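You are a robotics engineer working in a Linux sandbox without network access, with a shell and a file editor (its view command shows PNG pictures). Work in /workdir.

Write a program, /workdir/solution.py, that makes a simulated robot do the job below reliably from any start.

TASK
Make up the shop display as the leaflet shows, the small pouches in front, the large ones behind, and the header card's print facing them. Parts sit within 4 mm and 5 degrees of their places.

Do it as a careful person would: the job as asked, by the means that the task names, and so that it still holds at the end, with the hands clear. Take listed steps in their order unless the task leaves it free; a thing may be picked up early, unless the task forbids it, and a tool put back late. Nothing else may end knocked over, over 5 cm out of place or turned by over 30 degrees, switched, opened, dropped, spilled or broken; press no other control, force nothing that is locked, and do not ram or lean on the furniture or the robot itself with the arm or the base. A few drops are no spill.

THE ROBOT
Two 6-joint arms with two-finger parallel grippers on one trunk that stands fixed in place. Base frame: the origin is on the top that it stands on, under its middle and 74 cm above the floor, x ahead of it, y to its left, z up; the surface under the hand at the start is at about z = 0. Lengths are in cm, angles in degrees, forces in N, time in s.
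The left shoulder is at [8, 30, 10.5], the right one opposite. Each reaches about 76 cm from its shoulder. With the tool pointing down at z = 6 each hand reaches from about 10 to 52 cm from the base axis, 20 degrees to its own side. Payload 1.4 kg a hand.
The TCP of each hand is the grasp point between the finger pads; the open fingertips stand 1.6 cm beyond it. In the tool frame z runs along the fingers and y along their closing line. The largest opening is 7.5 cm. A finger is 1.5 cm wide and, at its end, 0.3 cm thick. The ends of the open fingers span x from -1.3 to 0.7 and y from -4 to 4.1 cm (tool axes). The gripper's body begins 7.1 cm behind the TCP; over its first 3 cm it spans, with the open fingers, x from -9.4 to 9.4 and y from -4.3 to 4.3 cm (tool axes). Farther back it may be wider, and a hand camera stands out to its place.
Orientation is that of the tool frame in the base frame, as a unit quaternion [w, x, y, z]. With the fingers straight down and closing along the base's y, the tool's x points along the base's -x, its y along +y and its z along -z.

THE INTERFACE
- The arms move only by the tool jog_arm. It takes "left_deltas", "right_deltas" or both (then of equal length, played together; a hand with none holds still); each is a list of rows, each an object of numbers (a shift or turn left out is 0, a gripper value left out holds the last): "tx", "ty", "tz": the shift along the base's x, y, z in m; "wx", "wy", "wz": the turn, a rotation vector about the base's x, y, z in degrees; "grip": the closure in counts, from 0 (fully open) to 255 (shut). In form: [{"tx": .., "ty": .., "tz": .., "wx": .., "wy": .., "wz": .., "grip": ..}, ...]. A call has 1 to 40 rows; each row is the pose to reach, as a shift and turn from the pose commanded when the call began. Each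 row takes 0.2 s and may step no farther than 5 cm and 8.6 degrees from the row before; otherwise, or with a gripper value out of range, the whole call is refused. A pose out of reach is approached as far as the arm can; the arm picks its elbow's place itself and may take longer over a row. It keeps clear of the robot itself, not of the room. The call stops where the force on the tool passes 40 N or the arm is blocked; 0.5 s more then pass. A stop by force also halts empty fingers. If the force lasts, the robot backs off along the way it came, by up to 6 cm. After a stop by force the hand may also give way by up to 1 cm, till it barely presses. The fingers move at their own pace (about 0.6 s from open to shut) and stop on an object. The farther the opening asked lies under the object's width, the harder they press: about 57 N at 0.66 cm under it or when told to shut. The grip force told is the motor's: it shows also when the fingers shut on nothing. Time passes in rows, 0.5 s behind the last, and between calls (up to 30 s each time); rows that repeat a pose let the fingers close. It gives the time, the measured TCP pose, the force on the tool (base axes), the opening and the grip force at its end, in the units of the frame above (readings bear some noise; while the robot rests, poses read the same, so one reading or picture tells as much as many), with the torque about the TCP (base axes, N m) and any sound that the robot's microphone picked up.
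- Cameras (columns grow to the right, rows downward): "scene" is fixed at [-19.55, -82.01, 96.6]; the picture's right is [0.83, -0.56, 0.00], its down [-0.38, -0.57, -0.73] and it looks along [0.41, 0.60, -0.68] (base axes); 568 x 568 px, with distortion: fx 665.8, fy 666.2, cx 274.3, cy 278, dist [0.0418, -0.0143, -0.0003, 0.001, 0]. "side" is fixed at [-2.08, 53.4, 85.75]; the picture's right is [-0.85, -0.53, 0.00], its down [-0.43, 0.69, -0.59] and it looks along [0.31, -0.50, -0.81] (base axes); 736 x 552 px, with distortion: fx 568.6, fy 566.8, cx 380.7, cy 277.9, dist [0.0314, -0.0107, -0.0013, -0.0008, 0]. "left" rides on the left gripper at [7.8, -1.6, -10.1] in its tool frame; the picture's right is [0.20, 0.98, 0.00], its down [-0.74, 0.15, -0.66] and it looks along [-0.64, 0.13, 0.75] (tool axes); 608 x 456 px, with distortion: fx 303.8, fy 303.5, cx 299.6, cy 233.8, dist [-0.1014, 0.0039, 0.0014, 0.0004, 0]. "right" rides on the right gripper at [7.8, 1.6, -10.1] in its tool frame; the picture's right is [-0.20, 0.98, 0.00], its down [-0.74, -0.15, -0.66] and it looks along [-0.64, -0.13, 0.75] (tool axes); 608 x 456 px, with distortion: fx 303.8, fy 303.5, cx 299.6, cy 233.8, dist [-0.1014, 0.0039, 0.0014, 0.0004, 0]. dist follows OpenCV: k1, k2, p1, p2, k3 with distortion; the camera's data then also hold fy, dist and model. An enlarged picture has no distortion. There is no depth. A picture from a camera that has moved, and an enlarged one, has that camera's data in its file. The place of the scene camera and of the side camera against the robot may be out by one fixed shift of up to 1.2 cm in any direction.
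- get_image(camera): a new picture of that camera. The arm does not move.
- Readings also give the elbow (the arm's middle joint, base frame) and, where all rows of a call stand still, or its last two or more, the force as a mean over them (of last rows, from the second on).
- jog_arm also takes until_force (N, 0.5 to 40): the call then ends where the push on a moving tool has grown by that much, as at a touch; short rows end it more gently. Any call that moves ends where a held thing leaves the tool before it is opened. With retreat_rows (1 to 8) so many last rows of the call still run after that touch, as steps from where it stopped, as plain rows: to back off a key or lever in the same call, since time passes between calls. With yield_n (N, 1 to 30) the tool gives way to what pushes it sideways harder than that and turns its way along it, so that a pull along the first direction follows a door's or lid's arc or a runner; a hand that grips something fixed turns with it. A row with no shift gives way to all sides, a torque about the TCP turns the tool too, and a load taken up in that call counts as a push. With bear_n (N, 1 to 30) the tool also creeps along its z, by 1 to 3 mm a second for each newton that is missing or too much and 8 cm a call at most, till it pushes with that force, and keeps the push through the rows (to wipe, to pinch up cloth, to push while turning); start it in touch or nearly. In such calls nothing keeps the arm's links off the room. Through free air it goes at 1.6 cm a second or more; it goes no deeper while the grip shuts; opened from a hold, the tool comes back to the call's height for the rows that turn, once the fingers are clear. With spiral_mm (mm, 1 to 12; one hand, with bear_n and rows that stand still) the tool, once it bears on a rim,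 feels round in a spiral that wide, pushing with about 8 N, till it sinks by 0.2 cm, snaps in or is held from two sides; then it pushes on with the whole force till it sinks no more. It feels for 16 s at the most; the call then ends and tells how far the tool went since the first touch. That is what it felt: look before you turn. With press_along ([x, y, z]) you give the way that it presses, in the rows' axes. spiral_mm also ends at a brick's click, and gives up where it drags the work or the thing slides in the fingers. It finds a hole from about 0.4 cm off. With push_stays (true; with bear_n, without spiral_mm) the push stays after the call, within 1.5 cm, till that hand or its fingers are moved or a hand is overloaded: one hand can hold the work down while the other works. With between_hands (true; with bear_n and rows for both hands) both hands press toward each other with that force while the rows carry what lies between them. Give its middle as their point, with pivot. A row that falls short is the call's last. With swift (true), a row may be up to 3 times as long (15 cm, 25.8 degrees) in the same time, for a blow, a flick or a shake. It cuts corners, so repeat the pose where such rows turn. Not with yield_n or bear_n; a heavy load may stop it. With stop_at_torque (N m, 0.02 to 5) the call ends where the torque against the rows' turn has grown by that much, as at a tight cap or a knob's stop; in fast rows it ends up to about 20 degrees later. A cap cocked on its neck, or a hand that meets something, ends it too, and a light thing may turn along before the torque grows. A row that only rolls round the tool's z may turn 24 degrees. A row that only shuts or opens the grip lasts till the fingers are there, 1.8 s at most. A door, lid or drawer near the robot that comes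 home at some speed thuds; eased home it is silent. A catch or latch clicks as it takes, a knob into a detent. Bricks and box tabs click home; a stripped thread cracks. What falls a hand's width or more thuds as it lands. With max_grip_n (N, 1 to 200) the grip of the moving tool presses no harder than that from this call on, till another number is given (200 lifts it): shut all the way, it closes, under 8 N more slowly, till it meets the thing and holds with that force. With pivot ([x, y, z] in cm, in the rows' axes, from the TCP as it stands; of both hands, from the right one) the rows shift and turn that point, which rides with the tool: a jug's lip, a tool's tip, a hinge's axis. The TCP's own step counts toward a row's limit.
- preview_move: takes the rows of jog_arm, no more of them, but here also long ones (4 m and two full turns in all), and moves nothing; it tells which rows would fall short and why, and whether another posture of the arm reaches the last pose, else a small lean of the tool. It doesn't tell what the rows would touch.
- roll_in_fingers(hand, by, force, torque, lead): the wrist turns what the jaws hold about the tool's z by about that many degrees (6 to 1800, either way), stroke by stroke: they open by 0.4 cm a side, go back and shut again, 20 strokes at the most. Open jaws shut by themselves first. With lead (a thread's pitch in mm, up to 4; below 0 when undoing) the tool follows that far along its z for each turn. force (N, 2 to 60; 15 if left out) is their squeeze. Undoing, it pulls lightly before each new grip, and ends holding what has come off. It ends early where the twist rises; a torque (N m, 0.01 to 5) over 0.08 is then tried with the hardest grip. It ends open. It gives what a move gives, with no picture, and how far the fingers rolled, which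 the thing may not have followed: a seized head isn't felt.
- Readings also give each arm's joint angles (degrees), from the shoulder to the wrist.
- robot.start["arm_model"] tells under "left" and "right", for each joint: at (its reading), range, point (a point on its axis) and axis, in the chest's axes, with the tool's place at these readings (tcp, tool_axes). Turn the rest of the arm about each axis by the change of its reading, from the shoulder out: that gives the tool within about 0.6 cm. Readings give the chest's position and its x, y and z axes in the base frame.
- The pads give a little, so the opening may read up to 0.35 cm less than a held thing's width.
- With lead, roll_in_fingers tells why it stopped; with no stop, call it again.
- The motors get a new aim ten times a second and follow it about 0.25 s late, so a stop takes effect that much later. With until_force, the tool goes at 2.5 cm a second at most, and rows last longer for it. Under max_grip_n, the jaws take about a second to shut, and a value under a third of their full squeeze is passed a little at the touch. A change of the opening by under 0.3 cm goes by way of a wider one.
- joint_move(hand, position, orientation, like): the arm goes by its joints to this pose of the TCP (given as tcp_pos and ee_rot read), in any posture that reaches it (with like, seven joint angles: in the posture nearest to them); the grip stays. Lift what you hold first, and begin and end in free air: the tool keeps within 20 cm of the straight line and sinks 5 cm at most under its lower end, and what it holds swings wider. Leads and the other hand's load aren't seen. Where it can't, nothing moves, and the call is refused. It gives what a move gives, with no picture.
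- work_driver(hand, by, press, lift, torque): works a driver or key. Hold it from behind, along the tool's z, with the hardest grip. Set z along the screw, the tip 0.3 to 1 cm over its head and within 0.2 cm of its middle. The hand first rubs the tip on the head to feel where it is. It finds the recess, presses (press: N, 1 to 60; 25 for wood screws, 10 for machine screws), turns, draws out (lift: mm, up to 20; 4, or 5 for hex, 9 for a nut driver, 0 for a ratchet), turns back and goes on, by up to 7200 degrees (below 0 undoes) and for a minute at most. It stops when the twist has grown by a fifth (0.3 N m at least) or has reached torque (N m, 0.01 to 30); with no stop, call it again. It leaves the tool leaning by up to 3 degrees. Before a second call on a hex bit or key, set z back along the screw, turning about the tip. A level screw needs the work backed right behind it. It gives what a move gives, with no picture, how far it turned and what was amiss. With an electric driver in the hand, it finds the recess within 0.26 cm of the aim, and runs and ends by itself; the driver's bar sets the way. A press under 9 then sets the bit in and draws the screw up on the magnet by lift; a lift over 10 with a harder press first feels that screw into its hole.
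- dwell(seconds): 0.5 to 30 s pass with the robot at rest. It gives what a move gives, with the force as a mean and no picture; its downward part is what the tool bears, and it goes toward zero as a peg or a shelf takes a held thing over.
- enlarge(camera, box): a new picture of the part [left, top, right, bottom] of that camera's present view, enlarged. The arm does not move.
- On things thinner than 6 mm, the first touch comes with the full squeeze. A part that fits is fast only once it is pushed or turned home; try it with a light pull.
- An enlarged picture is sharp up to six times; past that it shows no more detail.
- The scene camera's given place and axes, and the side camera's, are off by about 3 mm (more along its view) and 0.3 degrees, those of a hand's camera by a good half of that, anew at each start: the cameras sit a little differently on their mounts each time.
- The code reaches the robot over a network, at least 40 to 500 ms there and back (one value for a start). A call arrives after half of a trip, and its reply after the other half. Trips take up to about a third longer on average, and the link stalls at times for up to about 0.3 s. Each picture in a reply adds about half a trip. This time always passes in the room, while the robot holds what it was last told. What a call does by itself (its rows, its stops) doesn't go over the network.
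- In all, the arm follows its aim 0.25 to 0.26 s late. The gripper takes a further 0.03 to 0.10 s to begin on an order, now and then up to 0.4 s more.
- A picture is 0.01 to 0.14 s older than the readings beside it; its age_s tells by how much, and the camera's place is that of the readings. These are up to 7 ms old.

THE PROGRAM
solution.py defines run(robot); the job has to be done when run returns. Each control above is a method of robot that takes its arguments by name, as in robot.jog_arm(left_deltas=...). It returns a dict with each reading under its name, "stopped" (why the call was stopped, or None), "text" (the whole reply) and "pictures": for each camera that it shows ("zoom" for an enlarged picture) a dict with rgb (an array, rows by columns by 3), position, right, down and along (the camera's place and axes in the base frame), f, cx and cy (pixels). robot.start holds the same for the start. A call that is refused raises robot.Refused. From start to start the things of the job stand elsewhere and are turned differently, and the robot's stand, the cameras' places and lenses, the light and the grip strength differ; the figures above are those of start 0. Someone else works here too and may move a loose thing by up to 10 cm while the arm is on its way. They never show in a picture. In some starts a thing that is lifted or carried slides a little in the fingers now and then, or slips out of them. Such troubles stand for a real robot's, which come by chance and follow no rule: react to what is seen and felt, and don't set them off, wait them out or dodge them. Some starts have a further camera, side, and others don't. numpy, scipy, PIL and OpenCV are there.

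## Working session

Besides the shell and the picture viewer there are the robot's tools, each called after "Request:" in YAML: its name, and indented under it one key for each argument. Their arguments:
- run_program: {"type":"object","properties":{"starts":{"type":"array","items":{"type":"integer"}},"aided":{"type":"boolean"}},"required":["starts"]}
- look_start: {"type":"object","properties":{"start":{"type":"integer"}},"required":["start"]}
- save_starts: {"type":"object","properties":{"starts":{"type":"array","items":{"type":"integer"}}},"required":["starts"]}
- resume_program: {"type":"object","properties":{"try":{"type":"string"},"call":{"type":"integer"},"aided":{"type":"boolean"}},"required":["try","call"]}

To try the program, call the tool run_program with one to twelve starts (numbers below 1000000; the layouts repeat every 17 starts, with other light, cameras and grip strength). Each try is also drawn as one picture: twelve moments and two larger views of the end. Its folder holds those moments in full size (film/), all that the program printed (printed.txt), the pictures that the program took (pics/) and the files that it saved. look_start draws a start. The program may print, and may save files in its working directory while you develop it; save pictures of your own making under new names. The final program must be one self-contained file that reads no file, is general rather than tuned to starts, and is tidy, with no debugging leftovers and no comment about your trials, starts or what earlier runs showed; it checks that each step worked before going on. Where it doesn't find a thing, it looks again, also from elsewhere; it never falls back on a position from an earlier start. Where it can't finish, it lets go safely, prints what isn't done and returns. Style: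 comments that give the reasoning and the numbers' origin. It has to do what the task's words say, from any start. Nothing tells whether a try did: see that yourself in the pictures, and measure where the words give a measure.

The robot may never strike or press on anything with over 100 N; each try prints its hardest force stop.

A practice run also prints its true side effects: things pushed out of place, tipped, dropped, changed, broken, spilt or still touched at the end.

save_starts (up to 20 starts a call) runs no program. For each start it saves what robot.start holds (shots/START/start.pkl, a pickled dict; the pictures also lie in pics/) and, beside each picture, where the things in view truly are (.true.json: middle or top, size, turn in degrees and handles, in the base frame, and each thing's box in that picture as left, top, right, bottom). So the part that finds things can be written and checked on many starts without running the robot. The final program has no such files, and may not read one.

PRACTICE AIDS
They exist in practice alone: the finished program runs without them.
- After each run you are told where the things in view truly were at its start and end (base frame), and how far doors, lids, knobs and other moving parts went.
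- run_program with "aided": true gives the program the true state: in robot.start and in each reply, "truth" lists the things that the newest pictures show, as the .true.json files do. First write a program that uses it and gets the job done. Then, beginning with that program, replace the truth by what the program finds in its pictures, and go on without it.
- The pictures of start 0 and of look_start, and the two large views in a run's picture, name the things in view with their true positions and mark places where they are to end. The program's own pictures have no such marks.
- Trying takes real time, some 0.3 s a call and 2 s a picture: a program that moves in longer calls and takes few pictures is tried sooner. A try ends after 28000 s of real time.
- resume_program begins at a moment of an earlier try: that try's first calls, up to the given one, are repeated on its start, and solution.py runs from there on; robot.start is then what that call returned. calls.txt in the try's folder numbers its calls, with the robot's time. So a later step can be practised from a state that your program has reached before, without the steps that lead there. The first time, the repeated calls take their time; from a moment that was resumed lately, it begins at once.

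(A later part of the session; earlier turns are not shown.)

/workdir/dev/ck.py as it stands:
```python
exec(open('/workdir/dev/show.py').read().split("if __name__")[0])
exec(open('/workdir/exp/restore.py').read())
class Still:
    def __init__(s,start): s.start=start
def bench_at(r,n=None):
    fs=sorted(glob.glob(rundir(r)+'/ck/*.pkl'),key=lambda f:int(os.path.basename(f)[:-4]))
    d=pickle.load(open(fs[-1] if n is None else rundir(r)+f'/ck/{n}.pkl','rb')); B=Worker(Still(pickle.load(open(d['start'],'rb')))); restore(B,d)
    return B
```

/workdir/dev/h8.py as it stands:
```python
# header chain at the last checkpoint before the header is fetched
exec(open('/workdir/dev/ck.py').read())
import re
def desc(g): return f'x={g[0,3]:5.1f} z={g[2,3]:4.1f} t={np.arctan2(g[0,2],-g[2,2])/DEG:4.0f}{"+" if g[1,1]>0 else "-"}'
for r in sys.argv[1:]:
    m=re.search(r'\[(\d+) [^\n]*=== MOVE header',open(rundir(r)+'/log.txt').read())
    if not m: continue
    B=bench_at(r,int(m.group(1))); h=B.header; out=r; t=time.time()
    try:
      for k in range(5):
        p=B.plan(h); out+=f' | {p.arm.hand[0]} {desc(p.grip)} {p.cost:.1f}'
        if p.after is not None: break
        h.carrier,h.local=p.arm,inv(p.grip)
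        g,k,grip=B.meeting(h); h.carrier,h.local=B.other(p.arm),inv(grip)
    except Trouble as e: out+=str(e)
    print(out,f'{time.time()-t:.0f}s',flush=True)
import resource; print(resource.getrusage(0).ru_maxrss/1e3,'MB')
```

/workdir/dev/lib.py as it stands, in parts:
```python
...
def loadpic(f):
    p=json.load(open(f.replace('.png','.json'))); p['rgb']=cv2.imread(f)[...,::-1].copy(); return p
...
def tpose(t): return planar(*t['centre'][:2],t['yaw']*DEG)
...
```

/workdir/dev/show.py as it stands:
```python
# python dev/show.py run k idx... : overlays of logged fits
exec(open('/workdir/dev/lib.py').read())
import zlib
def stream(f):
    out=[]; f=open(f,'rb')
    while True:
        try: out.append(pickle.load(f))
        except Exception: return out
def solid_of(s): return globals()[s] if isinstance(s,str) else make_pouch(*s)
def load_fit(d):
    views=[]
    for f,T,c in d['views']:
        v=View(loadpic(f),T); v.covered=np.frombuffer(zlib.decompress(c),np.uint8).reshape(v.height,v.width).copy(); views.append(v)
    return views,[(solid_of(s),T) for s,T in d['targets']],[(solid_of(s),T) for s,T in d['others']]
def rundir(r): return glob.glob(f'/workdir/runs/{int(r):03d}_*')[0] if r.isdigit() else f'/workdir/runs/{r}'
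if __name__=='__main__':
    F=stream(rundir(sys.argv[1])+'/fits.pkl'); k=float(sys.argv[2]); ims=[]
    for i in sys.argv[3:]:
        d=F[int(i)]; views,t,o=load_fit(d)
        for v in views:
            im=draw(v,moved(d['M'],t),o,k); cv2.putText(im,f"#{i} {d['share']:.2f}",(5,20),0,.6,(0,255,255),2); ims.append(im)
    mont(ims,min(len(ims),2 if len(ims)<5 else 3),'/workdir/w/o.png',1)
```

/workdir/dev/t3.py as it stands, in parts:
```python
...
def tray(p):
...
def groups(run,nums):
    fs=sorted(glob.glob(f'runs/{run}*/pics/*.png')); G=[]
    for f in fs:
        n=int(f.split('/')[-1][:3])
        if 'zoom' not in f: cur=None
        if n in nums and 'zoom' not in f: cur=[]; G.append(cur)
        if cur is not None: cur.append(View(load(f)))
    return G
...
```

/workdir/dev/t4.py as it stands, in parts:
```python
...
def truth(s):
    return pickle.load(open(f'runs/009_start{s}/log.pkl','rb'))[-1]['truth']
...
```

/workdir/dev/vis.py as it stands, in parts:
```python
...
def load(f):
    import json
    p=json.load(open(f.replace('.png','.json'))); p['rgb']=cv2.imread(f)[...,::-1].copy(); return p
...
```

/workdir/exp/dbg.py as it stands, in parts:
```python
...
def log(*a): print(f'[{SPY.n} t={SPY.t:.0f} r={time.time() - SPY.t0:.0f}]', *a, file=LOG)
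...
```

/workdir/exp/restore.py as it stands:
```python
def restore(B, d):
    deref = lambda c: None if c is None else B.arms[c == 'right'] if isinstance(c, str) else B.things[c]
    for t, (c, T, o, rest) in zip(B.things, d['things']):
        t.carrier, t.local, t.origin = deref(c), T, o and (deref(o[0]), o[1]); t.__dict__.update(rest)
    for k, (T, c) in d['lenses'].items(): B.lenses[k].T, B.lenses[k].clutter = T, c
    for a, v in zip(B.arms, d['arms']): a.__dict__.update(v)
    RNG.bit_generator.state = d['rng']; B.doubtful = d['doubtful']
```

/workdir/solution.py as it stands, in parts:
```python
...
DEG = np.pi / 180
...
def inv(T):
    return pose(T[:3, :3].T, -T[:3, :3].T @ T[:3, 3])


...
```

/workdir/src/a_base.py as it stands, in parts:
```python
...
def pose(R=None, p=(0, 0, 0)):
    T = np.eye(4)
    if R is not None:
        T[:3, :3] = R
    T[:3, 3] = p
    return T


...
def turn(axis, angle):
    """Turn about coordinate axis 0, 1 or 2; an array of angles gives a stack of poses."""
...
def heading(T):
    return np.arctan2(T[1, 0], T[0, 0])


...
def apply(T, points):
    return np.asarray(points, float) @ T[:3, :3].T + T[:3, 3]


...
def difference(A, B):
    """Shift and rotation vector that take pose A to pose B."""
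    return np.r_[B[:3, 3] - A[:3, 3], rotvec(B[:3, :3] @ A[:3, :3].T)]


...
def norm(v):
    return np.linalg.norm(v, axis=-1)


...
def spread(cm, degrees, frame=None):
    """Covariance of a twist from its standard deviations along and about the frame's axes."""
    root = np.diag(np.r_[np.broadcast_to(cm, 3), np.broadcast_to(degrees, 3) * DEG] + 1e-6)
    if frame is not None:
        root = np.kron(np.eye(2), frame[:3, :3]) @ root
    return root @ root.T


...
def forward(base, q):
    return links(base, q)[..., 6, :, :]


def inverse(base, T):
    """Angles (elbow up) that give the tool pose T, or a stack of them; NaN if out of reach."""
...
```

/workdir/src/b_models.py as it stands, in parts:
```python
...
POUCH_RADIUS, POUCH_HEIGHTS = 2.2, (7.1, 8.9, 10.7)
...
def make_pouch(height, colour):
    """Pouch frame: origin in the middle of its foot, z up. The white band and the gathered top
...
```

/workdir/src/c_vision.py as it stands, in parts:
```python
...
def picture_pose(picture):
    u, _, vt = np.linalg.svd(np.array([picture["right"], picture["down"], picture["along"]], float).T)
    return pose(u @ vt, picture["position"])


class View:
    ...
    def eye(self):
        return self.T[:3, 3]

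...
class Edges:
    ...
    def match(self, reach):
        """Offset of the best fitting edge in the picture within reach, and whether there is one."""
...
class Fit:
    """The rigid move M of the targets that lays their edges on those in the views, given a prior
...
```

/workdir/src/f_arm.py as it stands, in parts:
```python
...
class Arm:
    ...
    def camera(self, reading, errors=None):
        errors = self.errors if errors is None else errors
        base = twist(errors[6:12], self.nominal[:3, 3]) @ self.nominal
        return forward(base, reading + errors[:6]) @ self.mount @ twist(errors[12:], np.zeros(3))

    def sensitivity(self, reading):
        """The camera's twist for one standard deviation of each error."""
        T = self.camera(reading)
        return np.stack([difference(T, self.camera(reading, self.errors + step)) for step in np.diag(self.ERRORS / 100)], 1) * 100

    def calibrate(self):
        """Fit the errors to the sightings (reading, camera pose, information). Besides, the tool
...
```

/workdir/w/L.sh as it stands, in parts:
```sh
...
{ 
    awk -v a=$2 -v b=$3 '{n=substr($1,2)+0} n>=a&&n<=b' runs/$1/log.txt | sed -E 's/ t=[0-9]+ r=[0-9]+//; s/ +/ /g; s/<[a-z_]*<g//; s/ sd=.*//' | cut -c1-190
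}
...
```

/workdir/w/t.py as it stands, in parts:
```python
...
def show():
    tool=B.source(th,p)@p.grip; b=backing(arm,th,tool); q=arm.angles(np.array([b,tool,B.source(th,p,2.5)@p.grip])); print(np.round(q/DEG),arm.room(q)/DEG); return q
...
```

```bash
cd /workdir; grep -n '!!' runs/022_start116/log.txt | cut -c1-140; grep -E "sight \((7.1|8.9|10.7)" runs/022_start116/log.txt | sed -E 's/ t=[0-9]+ r=[0-9]+//; s/ +/ /g; s/ sd=.*//' | awk '{k=$1; if (k!=p) printf "\n%s",k; p=k; s=$7; printf " | %s %s %s", $2,$4,$7; if (substr($7,7)+0>0.5) {for(i=10;i<=NF;i++) printf " %s",$i}}'; echo; grep -E "register<calibrate" runs/022_start116/log.txt | sed -E 's/ t=[0-9]+ r=[0-9]+//; s/ +/ /g; s/ sd=.*//' | head -30
```

```text
481:[407 t=703 r=1426] !! fetch Surprise("the small green pouch isn't where it was") 
661:[546 t=981 r=1822] !! stand Trouble("the medium blue pouch doesn't go in") 
736:[598 t=1065 r=1925] !! fetch Surprise("the medium red pouch isn't where it was") 
760:[613 t=1116 r=2021] !! fetch Surprise("the medium red pouch isn't where it was") 
784:[628 t=1170 r=2158] !! fetch Surprise("the medium red pouch isn't where it was") 
808:[643 t=1213 r=2242] !! fetch Surprise("the medium red pouch isn't where it was") 
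832:[658 t=1260 r=2366] !! fetch Surprise("the medium red pouch isn't where it was") 
990:[777 t=1487 r=2748] !! fetch Surprise("the large orange pouch isn't where it was") 
1014:[792 t=1538 r=2847] !! fetch Surprise("the large orange pouch isn't where it was") 

[11] fit#34 register<calibrate<g TRAY views=1 share=0.55 worst=0.49 n=375 x=[-0.39 -0.88 0.54 -1.65 -2.64 -2.12]
[11] fit#35 register<calibrate<g TRAY views=1 share=0.54 worst=0.48 n=366 x=[ 0.01 -0. -0. 0. 0. 0.02]
[14] fit#37 register<calibrate<g TRAY views=1 share=0.85 worst=0.81 n=460 x=[-0.36 0.35 0.19 -0.84 -0.72 -0.15]
[14] fit#38 register<calibrate<g TRAY views=1 share=0.86 worst=0.83 n=465 x=[-0.02 0.02 -0.01 -0.05 -0.03 0.01]
[16] fit#40 register<calibrate<g TRAY views=1 share=0.85 worst=0.84 n=317 x=[ 0.11 -0.04 0.19 -0.55 -0.1 -0.12]
[16] fit#41 register<calibrate<g TRAY views=1 share=0.86 worst=0.85 n=320 x=[-0. 0.04 0. -0.08 -0. -0.01]
[18] fit#43 register<calibrate<g TRAY views=1 share=0.78 worst=0.77 n=286 x=[ 0.07 0.03 -0. -0.16 0.12 0.02]
[18] fit#44 register<calibrate<g TRAY views=1 share=0.79 worst=0.77 n=293 x=[ 0.01 0.03 -0. -0.06 0.03 -0.01]
[20] fit#46 register<calibrate<g TRAY views=1 share=0.89 worst=0.86 n=429 x=[-0.1 -0.09 -0.01 -0.1 -0.11 -0.03]
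[20] fit#47 register<calibrate<g TRAY views=1 share=0.89 worst=0.86 n=429 x=[-0.03 -0.01 -0.01 0.01 -0.05 0.02]
[22] fit#49 register<calibrate<g TRAY views=1 share=0.82 worst=0.79 n=339 x=[ 0.1 0.1 0.06 -0.34 -0.16 -0.03]
[22] fit#50 register<calibrate<g TRAY views=1 share=0.82 worst=0.79 n=340 x=[-0. 0.03 -0. -0.07 -0.01 -0.02]
[28] fit#52 register<calibrate<g TRAY views=1 share=0.90 worst=0.89 n=626 x=[ 0.44 0.88 0.11 2.35 -1.61 1.52]
[28] fit#53 register<calibrate<g TRAY views=1 share=0.90 worst=0.89 n=624 x=[ 0.01 0. 0. -0.01 0.01 0.01]
[30] fit#55 register<calibrate<g TRAY views=1 share=0.84 worst=0.83 n=561 x=[-0.05 0.06 0.03 0.29 -0.04 -0.11]
[30] fit#56 register<calibrate<g TRAY views=1 share=0.84 worst=0.83 n=550 x=[-0. 0.01 -0.02 0.01 -0.01 -0.01]
[33] fit#58 register<calibrate<g TRAY views=1 share=0.78 worst=0.69 n=276 x=[-0.03 0.04 -0.02 0.19 -0.1 -0.05]
[33] fit#59 register<calibrate<g TRAY views=1 share=0.78 worst=0.69 n=275 x=[-0. 0. -0.01 0.01 -0.01 -0.01]
[35] fit#61 register<calibrate<g TRAY views=1 share=0.88 worst=0.86 n=660 x=[ 0.06 -0.05 -0.1 0.19 0.13 -0.01]
[35] fit#62 register<calibrate<g TRAY views=1 share=0.87 worst=0.85 n=668 x=[ 0.03 -0.01 -0.02 0.05 0.04 0.03]
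[37] fit#64 register<calibrate<g TRAY views=1 share=0.62 worst=0.54 n=389 x=[ 0.03 -0.11 0.04 0.28 0.23 -0.08]
[37] fit#65 register<calibrate<g TRAY views=1 share=0.63 worst=0.55 n=396 x=[ 0.02 -0.02 -0.01 0.05 0.05 -0.01]
[39] fit#67 register<calibrate<g TRAY views=1 share=0.64 worst=0.56 n=400 x=[ 0.01 -0.07 0. 0.15 0.13 0.01]
[39] fit#68 register<calibrate<g TRAY views=1 share=0.63 worst=0.55 n=395 x=[ 0.02 -0.03 -0.01 0.05 0.03 0.01]
```

```bash
cd /workdir && grep -E "sight \(" runs/022_start116/log.txt | sed -E 's/ t=[0-9]+ r=[0-9]+//; s/ +/ /g; s/ sd=.*//; s/views=1 //; s/worst=[0-9.]+ //' | awk '{k=$1; s=substr($6,7)+0; if (k!=p) {if (p) print best; b=-1}; p=k; if (s>b) {b=s; best=$0}} END {print best}'; cat > dev/c5.py <<'E'
exec(open('/workdir/dev/ck.py').read())
for r in sys.argv[1:]:
    B=bench_at(r)
    for arm in B.arms:
        res=[difference(arm.camera(q),T) for q,T,I in arm.sightings]
        chi=[m@np.linalg.solve(np.eye(6)+I@arm.REST,I)@m for m,(q,T,I) in zip(res,arm.sightings)]
        print(r,arm.hand[0],'chi',np.round(chi,0),'err',(arm.errors/arm.ERRORS).round(1)[:12])
E
python dev/c5.py $(ls runs | grep 022_)
```

```text
022_start105 l chi [3. 0. 1. 0. 1. 0.] err [ 0.2  0.1  0.3  0.9  0.4  0.5  0.5  0.3 -0.8  0.2 -0.7  0.1]
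022_start105 r chi [1. 1. 0. 1. 1. 0.] err [ 0.3  0.4  0.2 -0.2 -0.5 -0.9 -0.2  0.5  0.2 -0.6 -0.6  0.1]
022_start112 l chi [1. 0. 1. 1. 1. 1.] err [-0.1  0.9 -0.3 -0.7  0.   1.2 -0.7  0.1  0.  -0.  -1.1 -0. ]
022_start112 r chi [1. 1. 1. 0. 0. 0.] err [-0.3  0.2  0.1 -0.1  0.3 -1.1 -0.1 -0.1 -0.2 -0.6 -0.6 -0.1]
022_start113 l chi [1. 1. 0. 1. 0. 1.] err [-0.3  0.1 -0.2 -0.2  0.7  0.  -0.5 -0.3 -0.5  0.3 -0.3 -0.1]
022_start113 r chi [0. 2. 0. 0. 1. 0.] err [ 0.2  0.8 -0.2 -0.5 -0.6 -1.8 -0.6  0.3 -0.1 -0.5 -1.   0.1]
022_start114 l chi [1. 1. 0. 1. 0. 1.] err [ 0.5  0.1 -0.2 -0.3 -0.2 -1.7 -0.3  0.1 -0.1  0.4 -0.1  0.1]
022_start114 r chi [2. 0. 1. 6. 3. 1.] err [ 0.5 -0.4  0.8  0.2 -0.6 -1.9  0.5  0.1  0.4 -0.6  0.1  0.1]
022_start115 l chi [0. 0. 0. 2. 1. 1.] err [ 0.3  0.1 -0.  -0.2 -1.  -1.  -0.9 -0.8 -0.2  0.5 -0.4  0.1]
022_start115 r chi [2. 1. 1. 0. 0. 2.] err [-0.4  0.6  0.2 -0.3  0.7 -0.9 -0.9 -1.4 -0.4 -0.7 -1.  -0.1]
022_start116 l chi [7. 1. 1. 0. 0. 1.] err [ 0.1 -0.4  0.5  1.3  0.1 -0.8  0.7 -0.3 -0.8  0.  -0.5  0. ]
022_start116 r chi [1. 0. 0. 0. 1. 0.] err [ 0.1  0.   0.3  0.6 -0.   0.6  0.3 -0.5 -0.1 -0.9 -0.3  0. ]
022_start118 l chi [0. 0. 1. 0. 1. 0.] err [ 0.1 -0.3 -0.1 -0.3 -0.1 -0.1 -0.7  0.4 -0.2  0.2  0.   0. ]
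022_start118 r chi [1. 1. 0. 1. 0. 0.] err [-0.1  0.7 -0.1 -1.  -0.2  0.2 -1.3  0.2 -0.1 -0.3 -0.9 -0. ]
022_start121 l chi [1. 0. 1. 0. 0. 0.] err [-0.5 -0.2 -0.1 -0.7  0.2  1.6 -0.5 -0.5 -0.5  0.5 -0.4 -0.1]
022_start121 r chi [30.  1.  1.  1.  1.  0.] err [-1.1  0.5 -0.   0.1  0.8  2.5 -0.2 -0.9 -0.3 -0.9 -0.7 -0.3]
022_start122 l chi [0. 0. 0. 0. 1. 1.] err [-0.1  0.2  0.1  0.9  0.5  0.6  1.1 -0.4 -0.4 -0.1 -0.5 -0. ]
022_start122 r chi [0. 0. 2. 0. 1. 1.] err [ 0.   0.4  0.5 -0.2 -0.6 -0.8  0.4  0.  -0.2  0.1 -0.6  0. ]
022_start123 l chi [0. 0. 1. 0. 1. 0.] err [ 0.1 -0.1 -0.2  0.9  0.1 -0.6  0.6  0.2 -0.6  0.3 -0.1  0. ]
022_start123 r chi [7. 1. 1. 1. 1. 0.] err [-0.1  0.7  0.9  1.5 -0.2  1.1  1.2  0.1 -0.1 -0.5 -0.9 -0. ]
022_start126 l chi [5. 0. 1. 0. 1. 2.] err [ 0.4  0.2 -0.7 -0.7 -0.3 -0.1 -1.2 -0.2 -0.2  0.8 -0.2  0.1]
022_start126 r chi [2. 0. 1. 0. 1. 0.] err [ 0.3  0.1  0.2  0.3 -0.   0.4  0.1 -0.4 -0.3 -0.4 -0.5  0.1]
022_start127 l chi [1. 1. 1. 3. 1. 0.] err [ 0.6 -0.2  0.   0.1 -1.2 -0.1  0.1  0.1 -0.3  0.6  0.   0.1]
022_start127 r chi [1. 0. 1. 1. 1. 0.] err [ 0.2  0.  -0.1  0.1 -0.2 -0.2  0.1 -0.4 -0.5 -0.3 -0.2  0.1]
```

```bash
cd /workdir && cat > dev/sg.py <<'E'
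# best pouch sighting per look: shift found and shares
exec(open('/workdir/dev/show.py').read().split("if __name__")[0])
import re,itertools
for r in sys.argv[1:]:
    rows=[];arm=''
    for l in open(rundir(r)+'/log.txt'):
        m=re.search(r'> fetch (\w+ \w+) pouch Plan\(\S+ (\w)\w+ grip=\[.*?\] (\S+)',l)
        if m: cur=m.groups()
        m=re.search(r'^\[(\d+).*fit#(\d+) sight\S* \(([\d.]+),.*share=(\S+) .* x=\[(.*?)\]',l)
        if m: rows.append((int(m[1]),cur,int(m[2]),float(m[3]),float(m[4]),np.array(m[5].split(),float)))
    print(r)
    for k,g in itertools.groupby(rows,lambda r:r[0]):
        g=list(g); b=max(g,key=lambda r:r[4]); print(' ',k,*b[1],'#',b[2],[x[4] for x in g],b[5][:5])
E
python dev/sg.py 022_start116
```

```text
022_start116
  326 small blue l 0 # 240 [0.61, 0.45, 0.15] [ 0.35 -0.23  0.03 -0.04  0.03]
  354 small orange l 0 # 252 [0.66, 0.45, 0.19] [ 0.18 -0.05  0.06 -0.08  0.01]
  379 small red l 0 # 264 [0.77, 0.4, 0.27] [-0.09 -0.31  0.07 -0.15  0.04]
  407 small green l 8 # 279 [0.0, 0.0, 0.0] [0. 0. 0. 0. 0.]
  423 small green l 8 # 326 [0.83, 0.44, 0.31] [-0.23 -0.42  0.07 -0.04 -0.11]
  451 small green l 8 # 339 [0.9] [ 0.11  0.04 -0.02 -0.03  0.03]
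  477 small green l 8 # 350 [0.84] [ 0.08  0.03  0.   -0.03  0.01]
  507 small green l 8 # 361 [0.83] [ 0.08  0.02 -0.01 -0.01  0.03]
  534 medium blue r 32 # 372 [0.35, 0.95, 0.18] [ 0.11 -0.22  0.06 -0.08 -0.02]
  573 medium orange l 0 # 387 [0.27, 0.77, 0.41] [-0.17 -0.06  0.07 -0.14  0.04]
  598 medium red l 32 # 399 [0.31, 0.36, 0.36] [ 0.55 -0.77  0.11  0.12  0.07]
  613 medium red l 32 # 434 [0.24, 0.38, 0.32] [ 0.7  -0.91  0.13  0.09  0.1 ]
  628 medium red l 32 # 474 [0.33, 0.36, 0.39] [-0.52  0.28 -0.15 -0.03 -0.12]
  643 medium red l 32 # 509 [0.36, 0.33, 0.39] [-0.49  0.28 -0.15 -0.03 -0.1 ]
  658 medium red l 32 # 547 [0.35, 0.36, 0.35] [ 0.88 -0.7   0.15  0.11  0.08]
  673 medium red r 0 # 590 [0.33, 0.98, 0.38] [-0.01 -0.21  0.03 -0.13 -0.1 ]
  698 medium red l 16 # 597 [0.31, 0.72, 0.32] [-0.01  0.01  0.05 -0.03 -0.  ]
  723 medium green l 0 # 609 [0.32, 0.75, 0.39] [-0.28 -0.13  0.09 -0.19 -0.02]
  751 large blue l 24 # 622 [0.36, 0.23, 0.61] [ 0.34 -0.16  0.17  0.09  0.31]
  777 large orange l 40 # 634 [0.19, 0.11, 0.41] [ 1.34 -0.51  0.26  0.12  0.16]
  792 large orange l 40 # 669 [0.21, 0.12, 0.44] [ 1.5  -0.39  0.22  0.06  0.19]
  807 large orange r 32 # 704 [0.26, 0.38, 0.91] [ 0.01  0.14  0.08 -0.03 -0.11]
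  833 large orange l 8 # 711 [0.32, 0.25, 0.69] [ 0.22 -0.02  0.05 -0.18  0.08]
  857 large red l 24 # 723 [0.3, 0.38, 0.58] [ 0.15 -0.61  0.24  0.28  0.17]
  883 large green l 32 # 735 [0.16, 0.24, 0.51] [ 0.17 -0.92  0.17  0.09  0.07]
  921 small green l 8 # 784 [0.83] [ 0.04  0.04  0.01 -0.01 -0.01]
```

```bash
cd /workdir && cat dev/show.py; cat > dev/sw.py <<'E'
exec(open('/workdir/dev/show.py').read().split("if __name__")[0])
r=sys.argv[1]; F=list(stream(rundir(r)+'/fits.pkl'))
for i in map(int,sys.argv[2:]):
    f=F[i]; views,targets,others=load_fit(f)
    T=targets[0][1]; col=targets[0][0].materials[0]; out=f'{i} '
    for h in POUCH_HEIGHTS:
        fit=Fit(views,[(make_pouch(h,col),T)],others,T[:3,3],spread((1.5,1.5,1.0),(1.2,1.2,0)))
        out+=f'| {h} {fit.share:.2f} {(fit.x*np.repeat((1,1/DEG),3))[:5].round(2)} '
    print(out)
E
python dev/sw.py 022_start116 240 252 264 326 372 387 399 434 474 597 609 622 634 669 711 723 735
```

```text
# python dev/show.py run k idx... : overlays of logged fits
exec(open('/workdir/dev/lib.py').read())
import zlib
def stream(f):
    out=[]; f=open(f,'rb')
    while True:
        try: out.append(pickle.load(f))
        except Exception: return out
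def solid_of(s): return globals()[s] if isinstance(s,str) else make_pouch(*s)
def load_fit(d):
    views=[]
    for f,T,c in d['views']:
        v=View(loadpic(f),T); v.covered=np.frombuffer(zlib.decompress(c),np.uint8).reshape(v.height,v.width).copy(); views.append(v)
    return views,[(solid_of(s),T) for s,T in d['targets']],[(solid_of(s),T) for s,T in d['others']]
def rundir(r): return glob.glob(f'/workdir/runs/{int(r):03d}_*')[0] if r.isdigit() else f'/workdir/runs/{r}'
if __name__=='__main__':
    F=stream(rundir(sys.argv[1])+'/fits.pkl'); k=float(sys.argv[2]); ims=[]
    for i in sys.argv[3:]:
        d=F[int(i)]; views,t,o=load_fit(d)
        for v in views:
            im=draw(v,moved(d['M'],t),o,k); cv2.putText(im,f"#{i} {d['share']:.2f}",(5,20),0,.6,(0,255,255),2); ims.append(im)
    mont(ims,min(len(ims),2 if len(ims)<5 else 3),'/workdir/w/o.png',1)
240 | 7.1 0.76 [ 0.24 -0.27  0.57 -0.25  0.1 ] | 8.9 0.63 [ 0.08 -0.34 -0.63 -0.09  0.12] | 10.7 0.07 [ 0.02 -0.69 -0.09  0.05  0.02] 
252 | 7.1 0.96 [ 0.06 -0.08  0.59 -0.32  0.06] | 8.9 0.78 [-0.08 -0.12 -0.83 -0.16  0.13] | 10.7 0.19 [ 0.3   0.18  0.08 -0.04  0.08] 
264 | 7.1 0.98 [-0.13 -0.36  0.33 -0.42  0.03] | 8.9 0.59 [-0.2  -0.48 -0.92 -0.06  0.06] | 10.7 0.21 [ 0.22  0.12 -0.02 -0.02  0.04] 
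326 | 7.1 0.87 [-0.19 -0.38  0.22 -0.18 -0.19] | 8.9 0.67 [ 0.02 -0.15 -0.88  0.01 -0.03] | 10.7 0.33 [-0.19 -0.43  0.16  0.02 -0.04] 
372 | 7.1 0.93 [ 0.16 -0.23  1.79 -0.13 -0.  ] | 8.9 0.95 [ 0.1  -0.23  0.08 -0.18 -0.07] | 10.7 0.89 [ 0.04 -0.23 -1.64 -0.19 -0.13] 
387 | 7.1 0.37 [0.26 0.15 0.19 0.01 0.12] | 8.9 0.94 [-0.26 -0.13  0.4  -0.34 -0.  ] | 10.7 0.70 [-0.41 -0.16 -0.96 -0.11  0.08] 
399 | 7.1 0.39 [ 0.85 -1.93  0.71  0.05  0.05] | 8.9 0.85 [-0.01 -0.2   0.99 -0.23 -0.  ] | 10.7 0.88 [-0.05 -0.13 -0.7  -0.28 -0.12] 
434 | 7.1 0.29 [ 0.54 -0.76  0.65  0.07  0.04] | 8.9 0.82 [ 0.13 -0.34  1.01 -0.21 -0.  ] | 10.7 0.85 [ 0.08 -0.27 -0.69 -0.26 -0.09] 
474 | 7.1 0.35 [ 0.48 -0.41  0.41 -0.02  0.12] | 8.9 0.81 [ 0.12 -0.19  1.07 -0.41 -0.01] | 10.7 0.81 [ 0.08 -0.16 -0.68 -0.35 -0.05] 
597 | 7.1 0.27 [ 0.43 -0.93  0.34  0.05 -0.04] | 8.9 0.89 [-0.    0.2   0.47 -0.35 -0.07] | 10.7 0.70 [-0.03  0.4  -1.01 -0.12 -0.04] 
609 | 7.1 0.31 [-0.21  0.26  0.16 -0.1   0.02] | 8.9 0.94 [-0.27 -0.27  0.43 -0.49 -0.18] | 10.7 0.73 [-0.31 -0.34 -0.97 -0.17  0.04] 
622 | 7.1 0.25 [ 1.89 -1.34  1.11  0.12  0.07] | 8.9 0.29 [ 1.09 -1.12  0.67  0.18  0.07] | 10.7 0.85 [ 0.15 -0.01  0.65 -0.47 -0.05] 
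634 | 7.1 0.47 [-0.99  0.14 -0.63 -0.02 -0.06] | 8.9 0.25 [ 1.39 -0.92  1.77  0.06  0.09] | 10.7 0.81 [ 0.23 -0.16  1.11 -0.45 -0.03] 
669 | 7.1 0.38 [-0.97  0.16 -0.64 -0.01 -0.07] | 8.9 0.17 [ 2.05 -0.77  1.48 -0.02  0.2 ] | 10.7 0.76 [ 0.28 -0.11  1.14 -0.47 -0.01] 
711 | 7.1 0.34 [ 0.19 -0.04  0.16 -0.02 -0.01] | 8.9 0.27 [ 0.89 -0.04  0.41  0.11  0.16] | 10.7 0.93 [ 0.09  0.06  0.47 -0.45 -0.07] 
723 | 7.1 0.19 [ 1.57 -1.97  1.06  0.04  0.13] | 8.9 0.75 [-0.05 -0.39  2.44 -0.11  0.17] | 10.7 0.89 [-0.08 -0.35  0.75 -0.37 -0.04] 
735 | 7.1 0.05 [-0.26 -0.   -0.07  0.   -0.01] | 8.9 0.79 [-0.28 -0.38  2.58 -0.2   0.2 ] | 10.7 0.87 [-0.32 -0.36  0.86 -0.4   0.05] 
```

```bash
cd /workdir && cat > dev/sz.py <<'E'
exec(open('/workdir/dev/ck.py').read())
import re
out={}
for r in sys.argv[1:]:
    F=stream(rundir(r)+'/fits.pkl'); B=bench_at(r); rows=[]
    for l in open(rundir(r)+'/log.txt'):
        m=re.search(r'> fetch (\w+) \w+ pouch Plan\(\S+ (\w+) ',l)
        if m: h=POUCH_HEIGHTS[['small','medium','large'].index(m[1])]; hand=m[2]
        m=re.search(r'fit#(\d+) sight\S* \(([\d.]+),',l)
        if m and abs(float(m[2])-h)<.15:
            f=F[int(m[1])]
            if f['cov'][0,0]<0.5: continue
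            views,targets,others=load_fit(f); T=targets[0][1]
            fit=Fit(views,[(make_pouch(h,targets[0][0].materials[0]),T)],others,T[:3,3],spread((1.2,1.2,0.6),(1.0,1.0,0)))
            if fit.share<0.7: continue
            arm=B.arms[hand=='right']; reading=inverse(arm.nominal,picture_pose(loadpic(f['views'][0][0]))@inv(arm.mount))
            rows.append((hand,reading,inv(views[0].T)@fit.M@T,h))
    out[r]=rows; print(r,len(rows),flush=True)
pickle.dump(out,open('/workdir/w/sz.pkl','wb'))
E
timeout 570 python dev/sz.py $(ls runs | grep -E '022_') | tr '\n' ' '
cat > dev/sz2.py <<'E'
exec(open('/workdir/dev/ck.py').read())
D=pickle.load(open('/workdir/w/sz.pkl','rb')); A=[]
for r,rows in D.items():
    B=bench_at(r)
    for arm in B.arms:
        R=[x for x in rows if x[0]==arm.hand]
        if not R: continue
        def zs(): return np.array([(arm.camera(q)@P)[2,3] for _,q,P,h in R])
        reach=np.array([norm((forward(arm.nominal,q)-arm.nominal)[:2,3]) for _,q,P,h in R])
        z0=zs(); arm.sightings=arm.sightings[1:]; arm.calibrate(); z1=zs()
        sd=np.array([np.sqrt((arm.sensitivity(q)@arm.doubt@arm.sensitivity(q).T)[2,2]) for _,q,P,h in R])
        o=reach.argsort()[[0,len(R)//2,-1]]
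        print(r,arm.hand[0],len(R),'reach',reach[o].round(0),'z',z0[o].round(2),'without first',z1[o].round(2),'sd',sd[o].round(2)); A+=list(zip(reach,z0,z1))
A=np.array(A); print(A[:,1:].mean(0),A[:,1:].std(0),np.polyfit(A[:,0],A[:,2],1))
E
python dev/sz2.py
```

```text
022_start105 13 022_start112 12 022_start113 12 022_start114 13 022_start115 13 022_start116 18 022_start118 15 022_start121 16 022_start122 15 022_start123 12 022_start126 13 022_start127 12 022_start105 l 5 reach [27. 43. 52.] z [0.01 0.05 0.09] without first [-0.01  0.03  0.07] sd [0.11 0.14 0.17]
022_start105 r 8 reach [17. 42. 56.] z [0.   0.15 0.27] without first [-0.03  0.08  0.19] sd [0.13 0.16 0.19]
022_start112 l 2 reach [35. 48. 48.] z [-0.03  0.03  0.03] without first [-0.02  0.04  0.04] sd [0.18 0.22 0.22]
022_start112 r 10 reach [22. 30. 47.] z [0.09 0.14 0.29] without first [0.11 0.14 0.29] sd [0.13 0.12 0.26]
022_start113 r 12 reach [12. 34. 49.] z [0.02 0.16 0.21] without first [0.01 0.16 0.2 ] sd [0.11 0.1  0.16]
022_start114 l 1 reach [36. 36. 36.] z [0.12 0.12 0.12] without first [0.15 0.15 0.15] sd [0.13 0.13 0.13]
022_start114 r 12 reach [11. 34. 51.] z [0.07 0.25 0.4 ] without first [0.08 0.29 0.43] sd [0.13 0.16 0.22]
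022_start115 l 12 reach [26. 46. 56.] z [0.02 0.05 0.34] without first [0.04 0.07 0.36] sd [0.13 0.22 0.2 ]
022_start115 r 1 reach [59. 59. 59.] z [0.18 0.18 0.18] without first [0.17 0.17 0.17] sd [0.18 0.18 0.18]
022_start116 l 15 reach [31. 49. 61.] z [0.22 0.51 1.09] without first [-0.08  0.01  0.54] sd [0.28 0.34 0.37]
022_start116 r 3 reach [30. 38. 54.] z [0.07 0.07 0.1 ] without first [0.08 0.1  0.12] sd [0.13 0.14 0.18]
022_start118 l 6 reach [26. 40. 46.] z [0.04 0.05 0.18] without first [0.04 0.04 0.16] sd [0.11 0.18 0.19]
022_start118 r 9 reach [13. 42. 56.] z [0.01 0.16 0.22] without first [-0.03  0.17  0.24] sd [0.21 0.09 0.15]
022_start121 l 7 reach [30. 37. 48.] z [-0.01  0.04  0.19] without first [-0.01  0.03  0.18] sd [0.14 0.17 0.28]
022_start121 r 9 reach [24. 38. 53.] z [0.12 0.07 0.23] without first [ 0.05 -0.03  0.12] sd [0.1  0.15 0.17]
022_start122 l 7 reach [27. 38. 52.] z [0.05 0.09 0.1 ] without first [0.05 0.09 0.1 ] sd [0.12 0.13 0.17]
022_start122 r 8 reach [17. 42. 56.] z [0.01 0.08 0.13] without first [0.01 0.06 0.11] sd [0.14 0.17 0.23]
022_start123 l 9 reach [25. 46. 52.] z [0.11 0.26 0.38] without first [0.1  0.26 0.38] sd [0.14 0.29 0.24]
022_start123 r 3 reach [45. 56. 61.] z [0.11 0.17 0.23] without first [0.09 0.14 0.19] sd [0.15 0.17 0.15]
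022_start126 l 13 reach [17. 37. 54.] z [ 0.04 -0.    0.16] without first [ 0.01 -0.03  0.12] sd [0.16 0.17 0.17]
022_start127 r 12 reach [12. 34. 53.] z [-0.    0.08  0.14] without first [-0.03  0.08  0.15] sd [0.15 0.16 0.21]
[0.153 0.099] [0.195 0.131] [ 0.006 -0.126]
```

```bash
cd /workdir && cat dev/score.py; python dev/score.py $(ls runs | grep 022_); for r in $(ls runs | grep 022_); do echo -n "$r "; grep OFFSETS runs/$r/log.txt | sed "s/.*OFFSETS//; s/[',]//g; s/0\./ /g; s/  / /g"; done
```

```text
# placement errors from the logged truth (aided runs)
exec(open('/workdir/dev/show.py').read().split("if __name__")[0])
def score(r):
    S=stream(rundir(r)+'/truth.pkl'); last={}
    n,tr=S[-1]; print(n,len(tr),tr[0] if len(sys.argv)>2 else '')
    tray=[t for t in tr if t['name']=='display tray'][0]; T=tpose(tray); out=[]
    for t in tr:
        p=apply(inv(T),t['centre']); w=t['name'].split()
        if abs(p[0])>14 or abs(p[1])>11 or t is tray: continue
        if w[-1]=='pouch': g=(COLUMN_X[list(COLOURS.values()).index(w[1])],ROW_Y[['small','medium','large'].index(w[0])],.6+t['size'][2]/2)
        elif w[0]=='short': g=(min(CROSS_X,key=lambda x:abs(x-p[0])),ROW_Y[1],2.5)
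        elif w[0]=='long': g=(0,min(GUIDE_Y,key=lambda x:abs(x-p[1])),2.5)
        else: g=(0,SLOT_Y,8.85)
        d=(p-g)*10; out.append(f"{w[0][:2]}{w[1][0]}({d[0]:.0f},{d[1]:.0f},{d[2]:.0f}{'' if not t['tilt'] else ' t%d'%t['tilt']})")
    print(r,' '.join(out))
for r in sys.argv[1:]: score(r)
881 16 {'name': 'display tray', 'centre': [31.7, 10.0, 2.2], 'size': [26.8, 20.9, 4.4], 'yaw': -175.0, 'tilt': 0, 'foot_top_z': [0.0, 4.4]}
022_start105 shd(-1,-1,0) shd(-1,-0,0 t1) shd(-0,-0,0) lod(-0,-1,0) lod(-2,0,0) hec(-1,-0,1) smb(-1,0,0) smo(0,1,0) smr(2,-0,0) smg(1,1,0) meb(0,-0,0) meo(2,-1,0) mer(-1,-2,0) meg(-2,-2,0) lab(-1,-3,0)
717 16 {'name': 'display tray', 'centre': [29.4, 5.8, 2.2], 'size': [26.8, 20.9, 4.4], 'yaw': -163.0, 'tilt': 0, 'foot_top_z': [0.0, 4.4]}
022_start112 shd(-1,0,0) shd(-1,1,0) shd(-0,-0,0) lod(-0,-0,0) lod(-1,0,0) hec(-1,-0,1) smb(-0,1,0) smo(-1,-0,0) smr(-2,-1,0) smg(-1,0,0) meb(0,-2,0) meo(-2,1,0) mer(-2,-1,0) meg(-2,-1,0) lab(-1,-0,0)
766 16 {'name': 'display tray', 'centre': [30.9, 1.3, 2.2], 'size': [26.8, 20.9, 4.4], 'yaw': -86.0, 'tilt': 0, 'foot_top_z': [0.0, 4.4]}
022_start113 shd(1,-0,0) shd(-0,-0,0) shd(1,-0,0) lod(1,0,0) lod(1,-0,0) hec(-0,-0,1) smb(0,1,0) smo(1,-1,0) smr(-0,2,0) smg(-0,0,0) meb(-0,1,0) meo(-0,1,0) mer(-0,-1,0) meg(-1,1,0) lab(-0,-0,0)
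959 16 {'name': 'display tray', 'centre': [31.0, 1.7, 2.2], 'size': [26.8, 20.9, 4.4], 'yaw': 153.0, 'tilt': 0, 'foot_top_z': [0.0, 4.4]}
022_start114 shd(1,-1,0) shd(1,-1,0) shd(1,1,0) lod(1,-0,0) lod(0,0,0) hec(0,0,1) smb(2,-1,0) smo(1,2,0) smr(-1,1,0) smg(1,1,0) meb(2,1,0) meo(1,-2,0) mer(1,0,0) meg(2,2,0) lab(1,-1,0)
845 16 {'name': 'display tray', 'centre': [38.2, 20.7, 2.2], 'size': [26.8, 20.9, 4.4], 'yaw': -89.0, 'tilt': 0, 'foot_top_z': [0.0, 4.4]}
022_start115 shd(-0,-0,0) shd(-0,1,0) shd(-0,0,0) lod(0,-1,0) lod(0,-0,0) smb(1,-0,0) smo(-1,2,0) smr(1,0,0) smg(-0,1,0) meb(1,-1,0) meo(-0,1,0) mer(3,2,0) meg(1,2,0) lab(0,-0,0)
1043 16 {'name': 'display tray', 'centre': [27.8, 20.8, 2.2], 'size': [26.8, 20.9, 4.4], 'yaw': 9.0, 'tilt': 0, 'foot_top_z': [0.0, 4.4]}
022_start116 shd(-0,1,0) shd(1,0,0) shd(0,0,0) lod(0,-0,0) lod(-1,0,0) hec(1,-0,1) smb(1,-0,0) smo(1,0,0) smr(2,-1,0) smg(4,-1,0) meb(-0,2,0) meo(-0,-2,0) mer(-0,-1,0) meg(-1,-1,0) lab(1,-1,0)
920 16 {'name': 'display tray', 'centre': [31.8, 12.4, 2.2], 'size': [26.8, 20.9, 4.4], 'yaw': -166.0, 'tilt': 0, 'foot_top_z': [0.0, 4.4]}
022_start118 shd(-1,0,0) shd(-1,-0,0) shd(-1,-1,0) lod(-1,-1,0) lod(-0,-0,0) hec(-0,-3,1 t2) smb(-0,0,0) smo(-1,1,0) smr(-0,0,0) smg(-1,0,0) meb(0,1,0) meo(-1,0,0) mer(-1,1,0) meg(-0,-2,0) lab(-1,1,0)
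949 16 {'name': 'display tray', 'centre': [31.9, 12.6, 2.2], 'size': [26.8, 20.9, 4.4], 'yaw': -96.0, 'tilt': 0, 'foot_top_z': [0.0, 4.4]}
022_start121 shd(1,-1,0) shd(1,-1,0) shd(1,-1,0) lod(1,-1,0) lod(1,0,0) hec(-2,-0,1) smb(1,-2,0) smo(0,-2,0) smr(0,-0,0) smg(-1,-0,0) meb(3,-0,0) meo(-1,0,0) mer(1,-0,0) meg(-0,-0,0) lab(-1,-1,0)
825 16 {'name': 'display tray', 'centre': [31.7, 10.0, 2.2], 'size': [26.8, 20.9, 4.4], 'yaw': -175.0, 'tilt': 0, 'foot_top_z': [0.0, 4.4]}
022_start122 shd(-1,-2,0) shd(-0,-1,0) shd(-1,-1,0) lod(-1,-1,0) lod(-2,0,0) hec(-2,1,1 t1) smb(-0,-2,0) smo(-1,-1,0) smr(-2,-1,0) smg(-1,-1,0) meb(-2,-0,0) meo(-1,0,0) mer(-2,-2,0) meg(-0,-1,0) lab(-0,-2,0)
823 16 {'name': 'display tray', 'centre': [28.6, 23.7, 2.2], 'size': [26.8, 20.9, 4.4], 'yaw': 179.0, 'tilt': 0, 'foot_top_z': [0.0, 4.4]}
022_start123 shd(0,0,0) shd(0,-0,0) shd(0,-0,0) lod(-1,-1,0) lod(1,-0,0) hec(-1,-0,1) smb(-2,-2,0) smo(-3,-2,0) smr(-3,-1,0) smg(-3,-1,0) meb(0,1,0) meo(-2,2,0) mer(-3,0,0) meg(-1,-2,0) lab(-0,-1,0)
906 16 {'name': 'display tray', 'centre': [36.0, 20.6, 2.2], 'size': [26.8, 20.9, 4.4], 'yaw': -47.0, 'tilt': 0, 'foot_top_z': [0.0, 4.4]}
022_start126 shd(-0,1,0) shd(-1,-0,0 t1) shd(-0,0,0) lod(-0,-0,0) lod(-0,1,0) hec(-2,-0,1) smb(-1,2,0) smo(-1,1,0) smr(-1,-1,0) smg(-0,1,0) meb(1,2,0) meo(0,2,0) mer(-1,2,0) meg(2,1,0) lab(-0,2,0)
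714 16 {'name': 'display tray', 'centre': [32.5, 0.8, 2.2], 'size': [26.8, 20.9, 4.4], 'yaw': -91.0, 'tilt': 0, 'foot_top_z': [0.0, 4.4]}
022_start127 shd(0,-1,0 t2) shd(0,-0,0 t1) shd(0,-0,0) lod(-0,-1,0) lod(-0,-0,0) hec(2,2,1 t1) smb(0,-1,0) smo(0,0,0) smr(-2,2,0) smg(-1,1,0) meb(-3,1,0) meo(-1,1,0) mer(0,0,0) meg(0,0,0) lab(-1,2,0)
022_start105  [ 05 05 03 06 01 16 15 18 10 14 17 24 21 21 06 04 06 01]
022_start112  [ 03 04 01 02 02 06 10 09 05 18 15 22 15 12 05 10 18 06]
022_start113  [ 01 03 04 04 06 04 19 14 08 05 01 07 12 04 15 10 06 04]
022_start114  [ 02 03 04 03 06 06 22 18 05 19 17 06 10 06 21 19 09 01]
022_start115  [ 04 06 04 01 05 02 19 02 09 06 07 29 05 02 09 12 07 inf]
022_start116  [ 05 05 07 11 02 14 08 12 31 17 12 07 14 08 02 23 14 08]
022_start118  [ 03 07 03 04 06 15 08 09 15 07 07 19 06 11 24 04 20 23]
022_start121  [ 00 05 05 05 06 14 18 06 23 21 13 04 09 08 10 10 10 16]
022_start122  [ 04 06 03 03 05 05 14 14 02 11 10 26 06 21 22 04 19 25]
022_start123  [ 02 03 11 03 03 23 28 20 22 06 27 23 12 10 19 20 09 05]
022_start126  [ 03 03 02 03 05 15 05 05 09 15 07 18 30 15 13 19 20 17]
022_start127  [ 03 05 06 02 03 08 02 16 12 25 15 04 02 17 02 14 16 25]
```

```bash
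cd /workdir && cat > dev/pe.py <<'E'
# where pouch placing errors come from
exec(open('/workdir/dev/ck.py').read())
import re
A=[]
for r in sys.argv[1:]:
    B=bench_at(r); R=B.tray.pose[:2,:2]; tcp={}
    for l in open(rundir(r)+'/spy.txt'):
        m=re.search(r'^(\d+) .*tcp=\[(.*?)\]',l)
        if m: tcp[int(m[1])]=np.array(m[2].split(','),float)
    on=False
    for l in open(rundir(r)+'/log.txt'):
        n=int(re.match(r'\[(\d+)',l)[1]) if l[0]=='[' else 0
        if '> stand' in l: on=True; M=[]
        if not on: continue
        if 'MEASURED' in l: M.append(np.array(re.search(r'(?:True|False) \[(.*?)\]',l)[1].split(),float))
        if ' settle ' in l: res=np.array(re.search(r'settle \d+ \[(.*?)\]',l)[1].split(),float); n1=n
        if '> let_go' in l: n2=n
        if 'OFFSET ' in l and 'pouch' in l:
            off=R@np.array(re.search(r'\d \[(.*?)\]\s*$',l)[1].split(),float)[:2]; on=False
            k=max(i for i in tcp if i<=n1)
            A.append(np.r_[res[:2],(tcp[n2]-tcp[k])[:2],(tcp[n2+1]-tcp[n2])[:2],(tcp[n2+2]-tcp[n2+1])[:2],off,(tcp[n2]-tcp[k])[2]+res[2]+.45])
A=np.array(A); print(len(A))
for name,i in (('settle',0),('touch',2),('relax',4),('open',6),('final',8)): print(name,'rms',np.sqrt((A[:,i:i+2]**2).sum(1).mean()).round(3),'mean',A[:,i:i+2].mean(0).round(3))
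X=np.stack([A[:,i:i+2].ravel() for i in (0,2,4,6)],1); y=A[:,8:10].ravel(); c=np.linalg.lstsq(X,y,rcond=None)[0]; print(c,'rest rms',np.sqrt(2*((y-X@c)**2).mean()))
print('height at release',np.percentile(A[:,10],[0,5,25,50,75,95,100]))
print('final',np.percentile(norm(A[:,8:10]),[25,50,75,90,95,100]))
E
python dev/pe.py $(ls runs | grep 022_)
```

```text
167
settle rms 0.067 mean [-0.  0.]
touch rms 0.099 mean [0.029 0.01 ]
relax rms 0.078 mean [-0.014  0.012]
open rms 0.069 mean [-0.002 -0.002]
final rms 0.165 mean [0.05  0.025]
[ 1.097  1.144  0.331 -0.145] rest rms 0.11574346407350976
height at release [-0.19  -0.077 -0.02   0.04   0.08   0.12   0.22 ]
final [0.064 0.12  0.189 0.274 0.329 0.414]
```

```bash
cd /workdir && cat > dev/pe2.py <<'E'
exec(open('/workdir/dev/ck.py').read())
import re
A=[]
for r in sys.argv[1:]:
    B=bench_at(r); last={}
    for l in open(rundir(r)+'/log.txt'):
        m=re.search(r'OFFSET (.* pouch) \S+ \[(.*?)\]',l)
        if m: last[m[1]]=np.array(m[2].split(),float)[:2]
    tr=stream(rundir(r)+'/truth.pkl')[-1][1]; T=tpose(tr[0]); true={t['name']:apply(inv(T),t['centre'])[:2] for t in tr}
    R=B.tray.pose[:2,:2]; rows=[]
    for p in B.pouches:
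        if p.name in true: rows.append(np.r_[R@last[p.name],R@(p.local-p.goal)[:2,3],R@(true[p.name]-p.goal[:2,3])])
    A+=rows
A=np.array(A); rms=lambda v:(np.sqrt((v**2).sum(1).mean()).round(3),v.mean(0).round(3))
print('single',rms(A[:,:2]),'check',rms(A[:,2:4]),'true',rms(A[:,4:]))
print('single-check',rms(A[:,:2]-A[:,2:4]),'single-true',rms(A[:,:2]-A[:,4:]),'check-true',rms(A[:,2:4]-A[:,4:]))
print(np.percentile(norm(A[:,:2]-A[:,2:4]),[50,90,100]))
E
python dev/pe2.py $(ls runs | grep 022_)
```

```text
single (np.float64(0.126), array([0.028, 0.02 ])) check (np.float64(0.145), array([0.027, 0.021])) true (np.float64(0.18), array([0.053, 0.034]))
single-check (np.float64(0.056), array([ 0.002, -0.001])) single-true (np.float64(0.107), array([-0.025, -0.014])) check-true (np.float64(0.091), array([-0.027, -0.013]))
[0.042 0.073 0.256]
```

```bash
cd /workdir && python - <<'E'
s=open('dev/pe.py').read()
s=s.replace("if '> stand' in l: on=True; M=[]","if '> stand' in l: on=True; M=[]; pl=re.search(r'\\] (\\S+) [+-] \\[.*?\\] \\[\\s*(\\S+)',l); H=turn(2,heading(B.tray.pose)+float(pl[2])*DEG)[:2,:2]; tilt=float(pl[1]); size=l.split('> stand ')[1].split()[0]")
s=s.replace("(tcp[n2]-tcp[k])[2]+res[2]+.45])","(tcp[n2]-tcp[k])[2]+res[2]+.45]); Z.append((r,size,tilt,H.T@(off-res[:2]-(tcp[n2]-tcp[k])[:2]),M[-1]))")
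s=s.replace("A=[]","A=[];Z=[]")
s+='''
E=np.array([z[3] for z in Z]); print('rest in tool frame mean',E.mean(0).round(3),'sd',E.std(0).round(3))
for k in ('small','medium','large'):
    e=np.array([z[3] for z in Z if z[1]==k]); print(k,len(e),e.mean(0).round(3),e.std(0).round(3))
for r in sys.argv[1:]:
    e=np.array([z[3] for z in Z if z[0]==r]); print(r,len(e),e.mean(0).round(2),e.std(0).round(2))
for a,b in ((-20,1),(1,17),(17,90)):
    e=np.array([z[3] for z in Z if a<=z[2]<b]); print(a,b,len(e),e.mean(0).round(3),e.std(0).round(3))
M=np.array([z[4] for z in Z]); print('second measure change sd',M.std(0).round(2))
'''
open('dev/pe3.py','w').write(s)
E
python dev/pe3.py $(ls runs | grep 022_) | tail -21
```

```text
final [0.064 0.12  0.189 0.274 0.329 0.414]
rest in tool frame mean [0.018 0.01 ] sd [0.084 0.083]
small 53 [0.016 0.025] [0.07  0.069]
medium 55 [ 0.026 -0.008] [0.073 0.091]
large 59 [0.013 0.013] [0.103 0.084]
022_start105 13 [0.03 0.01] [0.06 0.08]
022_start112 12 [0.02 0.01] [0.04 0.07]
022_start113 13 [-0.02  0.01] [0.07 0.08]
022_start114 16 [ 0.05 -0.03] [0.09 0.06]
022_start115 15 [0.01 0.05] [0.13 0.08]
022_start116 16 [0.03 0.06] [0.07 0.1 ]
022_start118 14 [-0.01  0.01] [0.09 0.07]
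022_start121 15 [ 0.01 -0.03] [0.08 0.09]
022_start122 13 [0.   0.02] [0.12 0.09]
022_start123 14 [ 0.04 -0.  ] [0.08 0.06]
022_start126 14 [0.05 0.03] [0.04 0.06]
022_start127 12 [ 0.01 -0.03] [0.05 0.07]
-20 1 52 [-0.001  0.008] [0.06  0.057]
1 17 67 [0.034 0.016] [0.068 0.083]
17 90 48 [0.016 0.003] [0.117 0.104]
second measure change sd [0.03 0.01 0.05 0.03 0.39 0.01]
```

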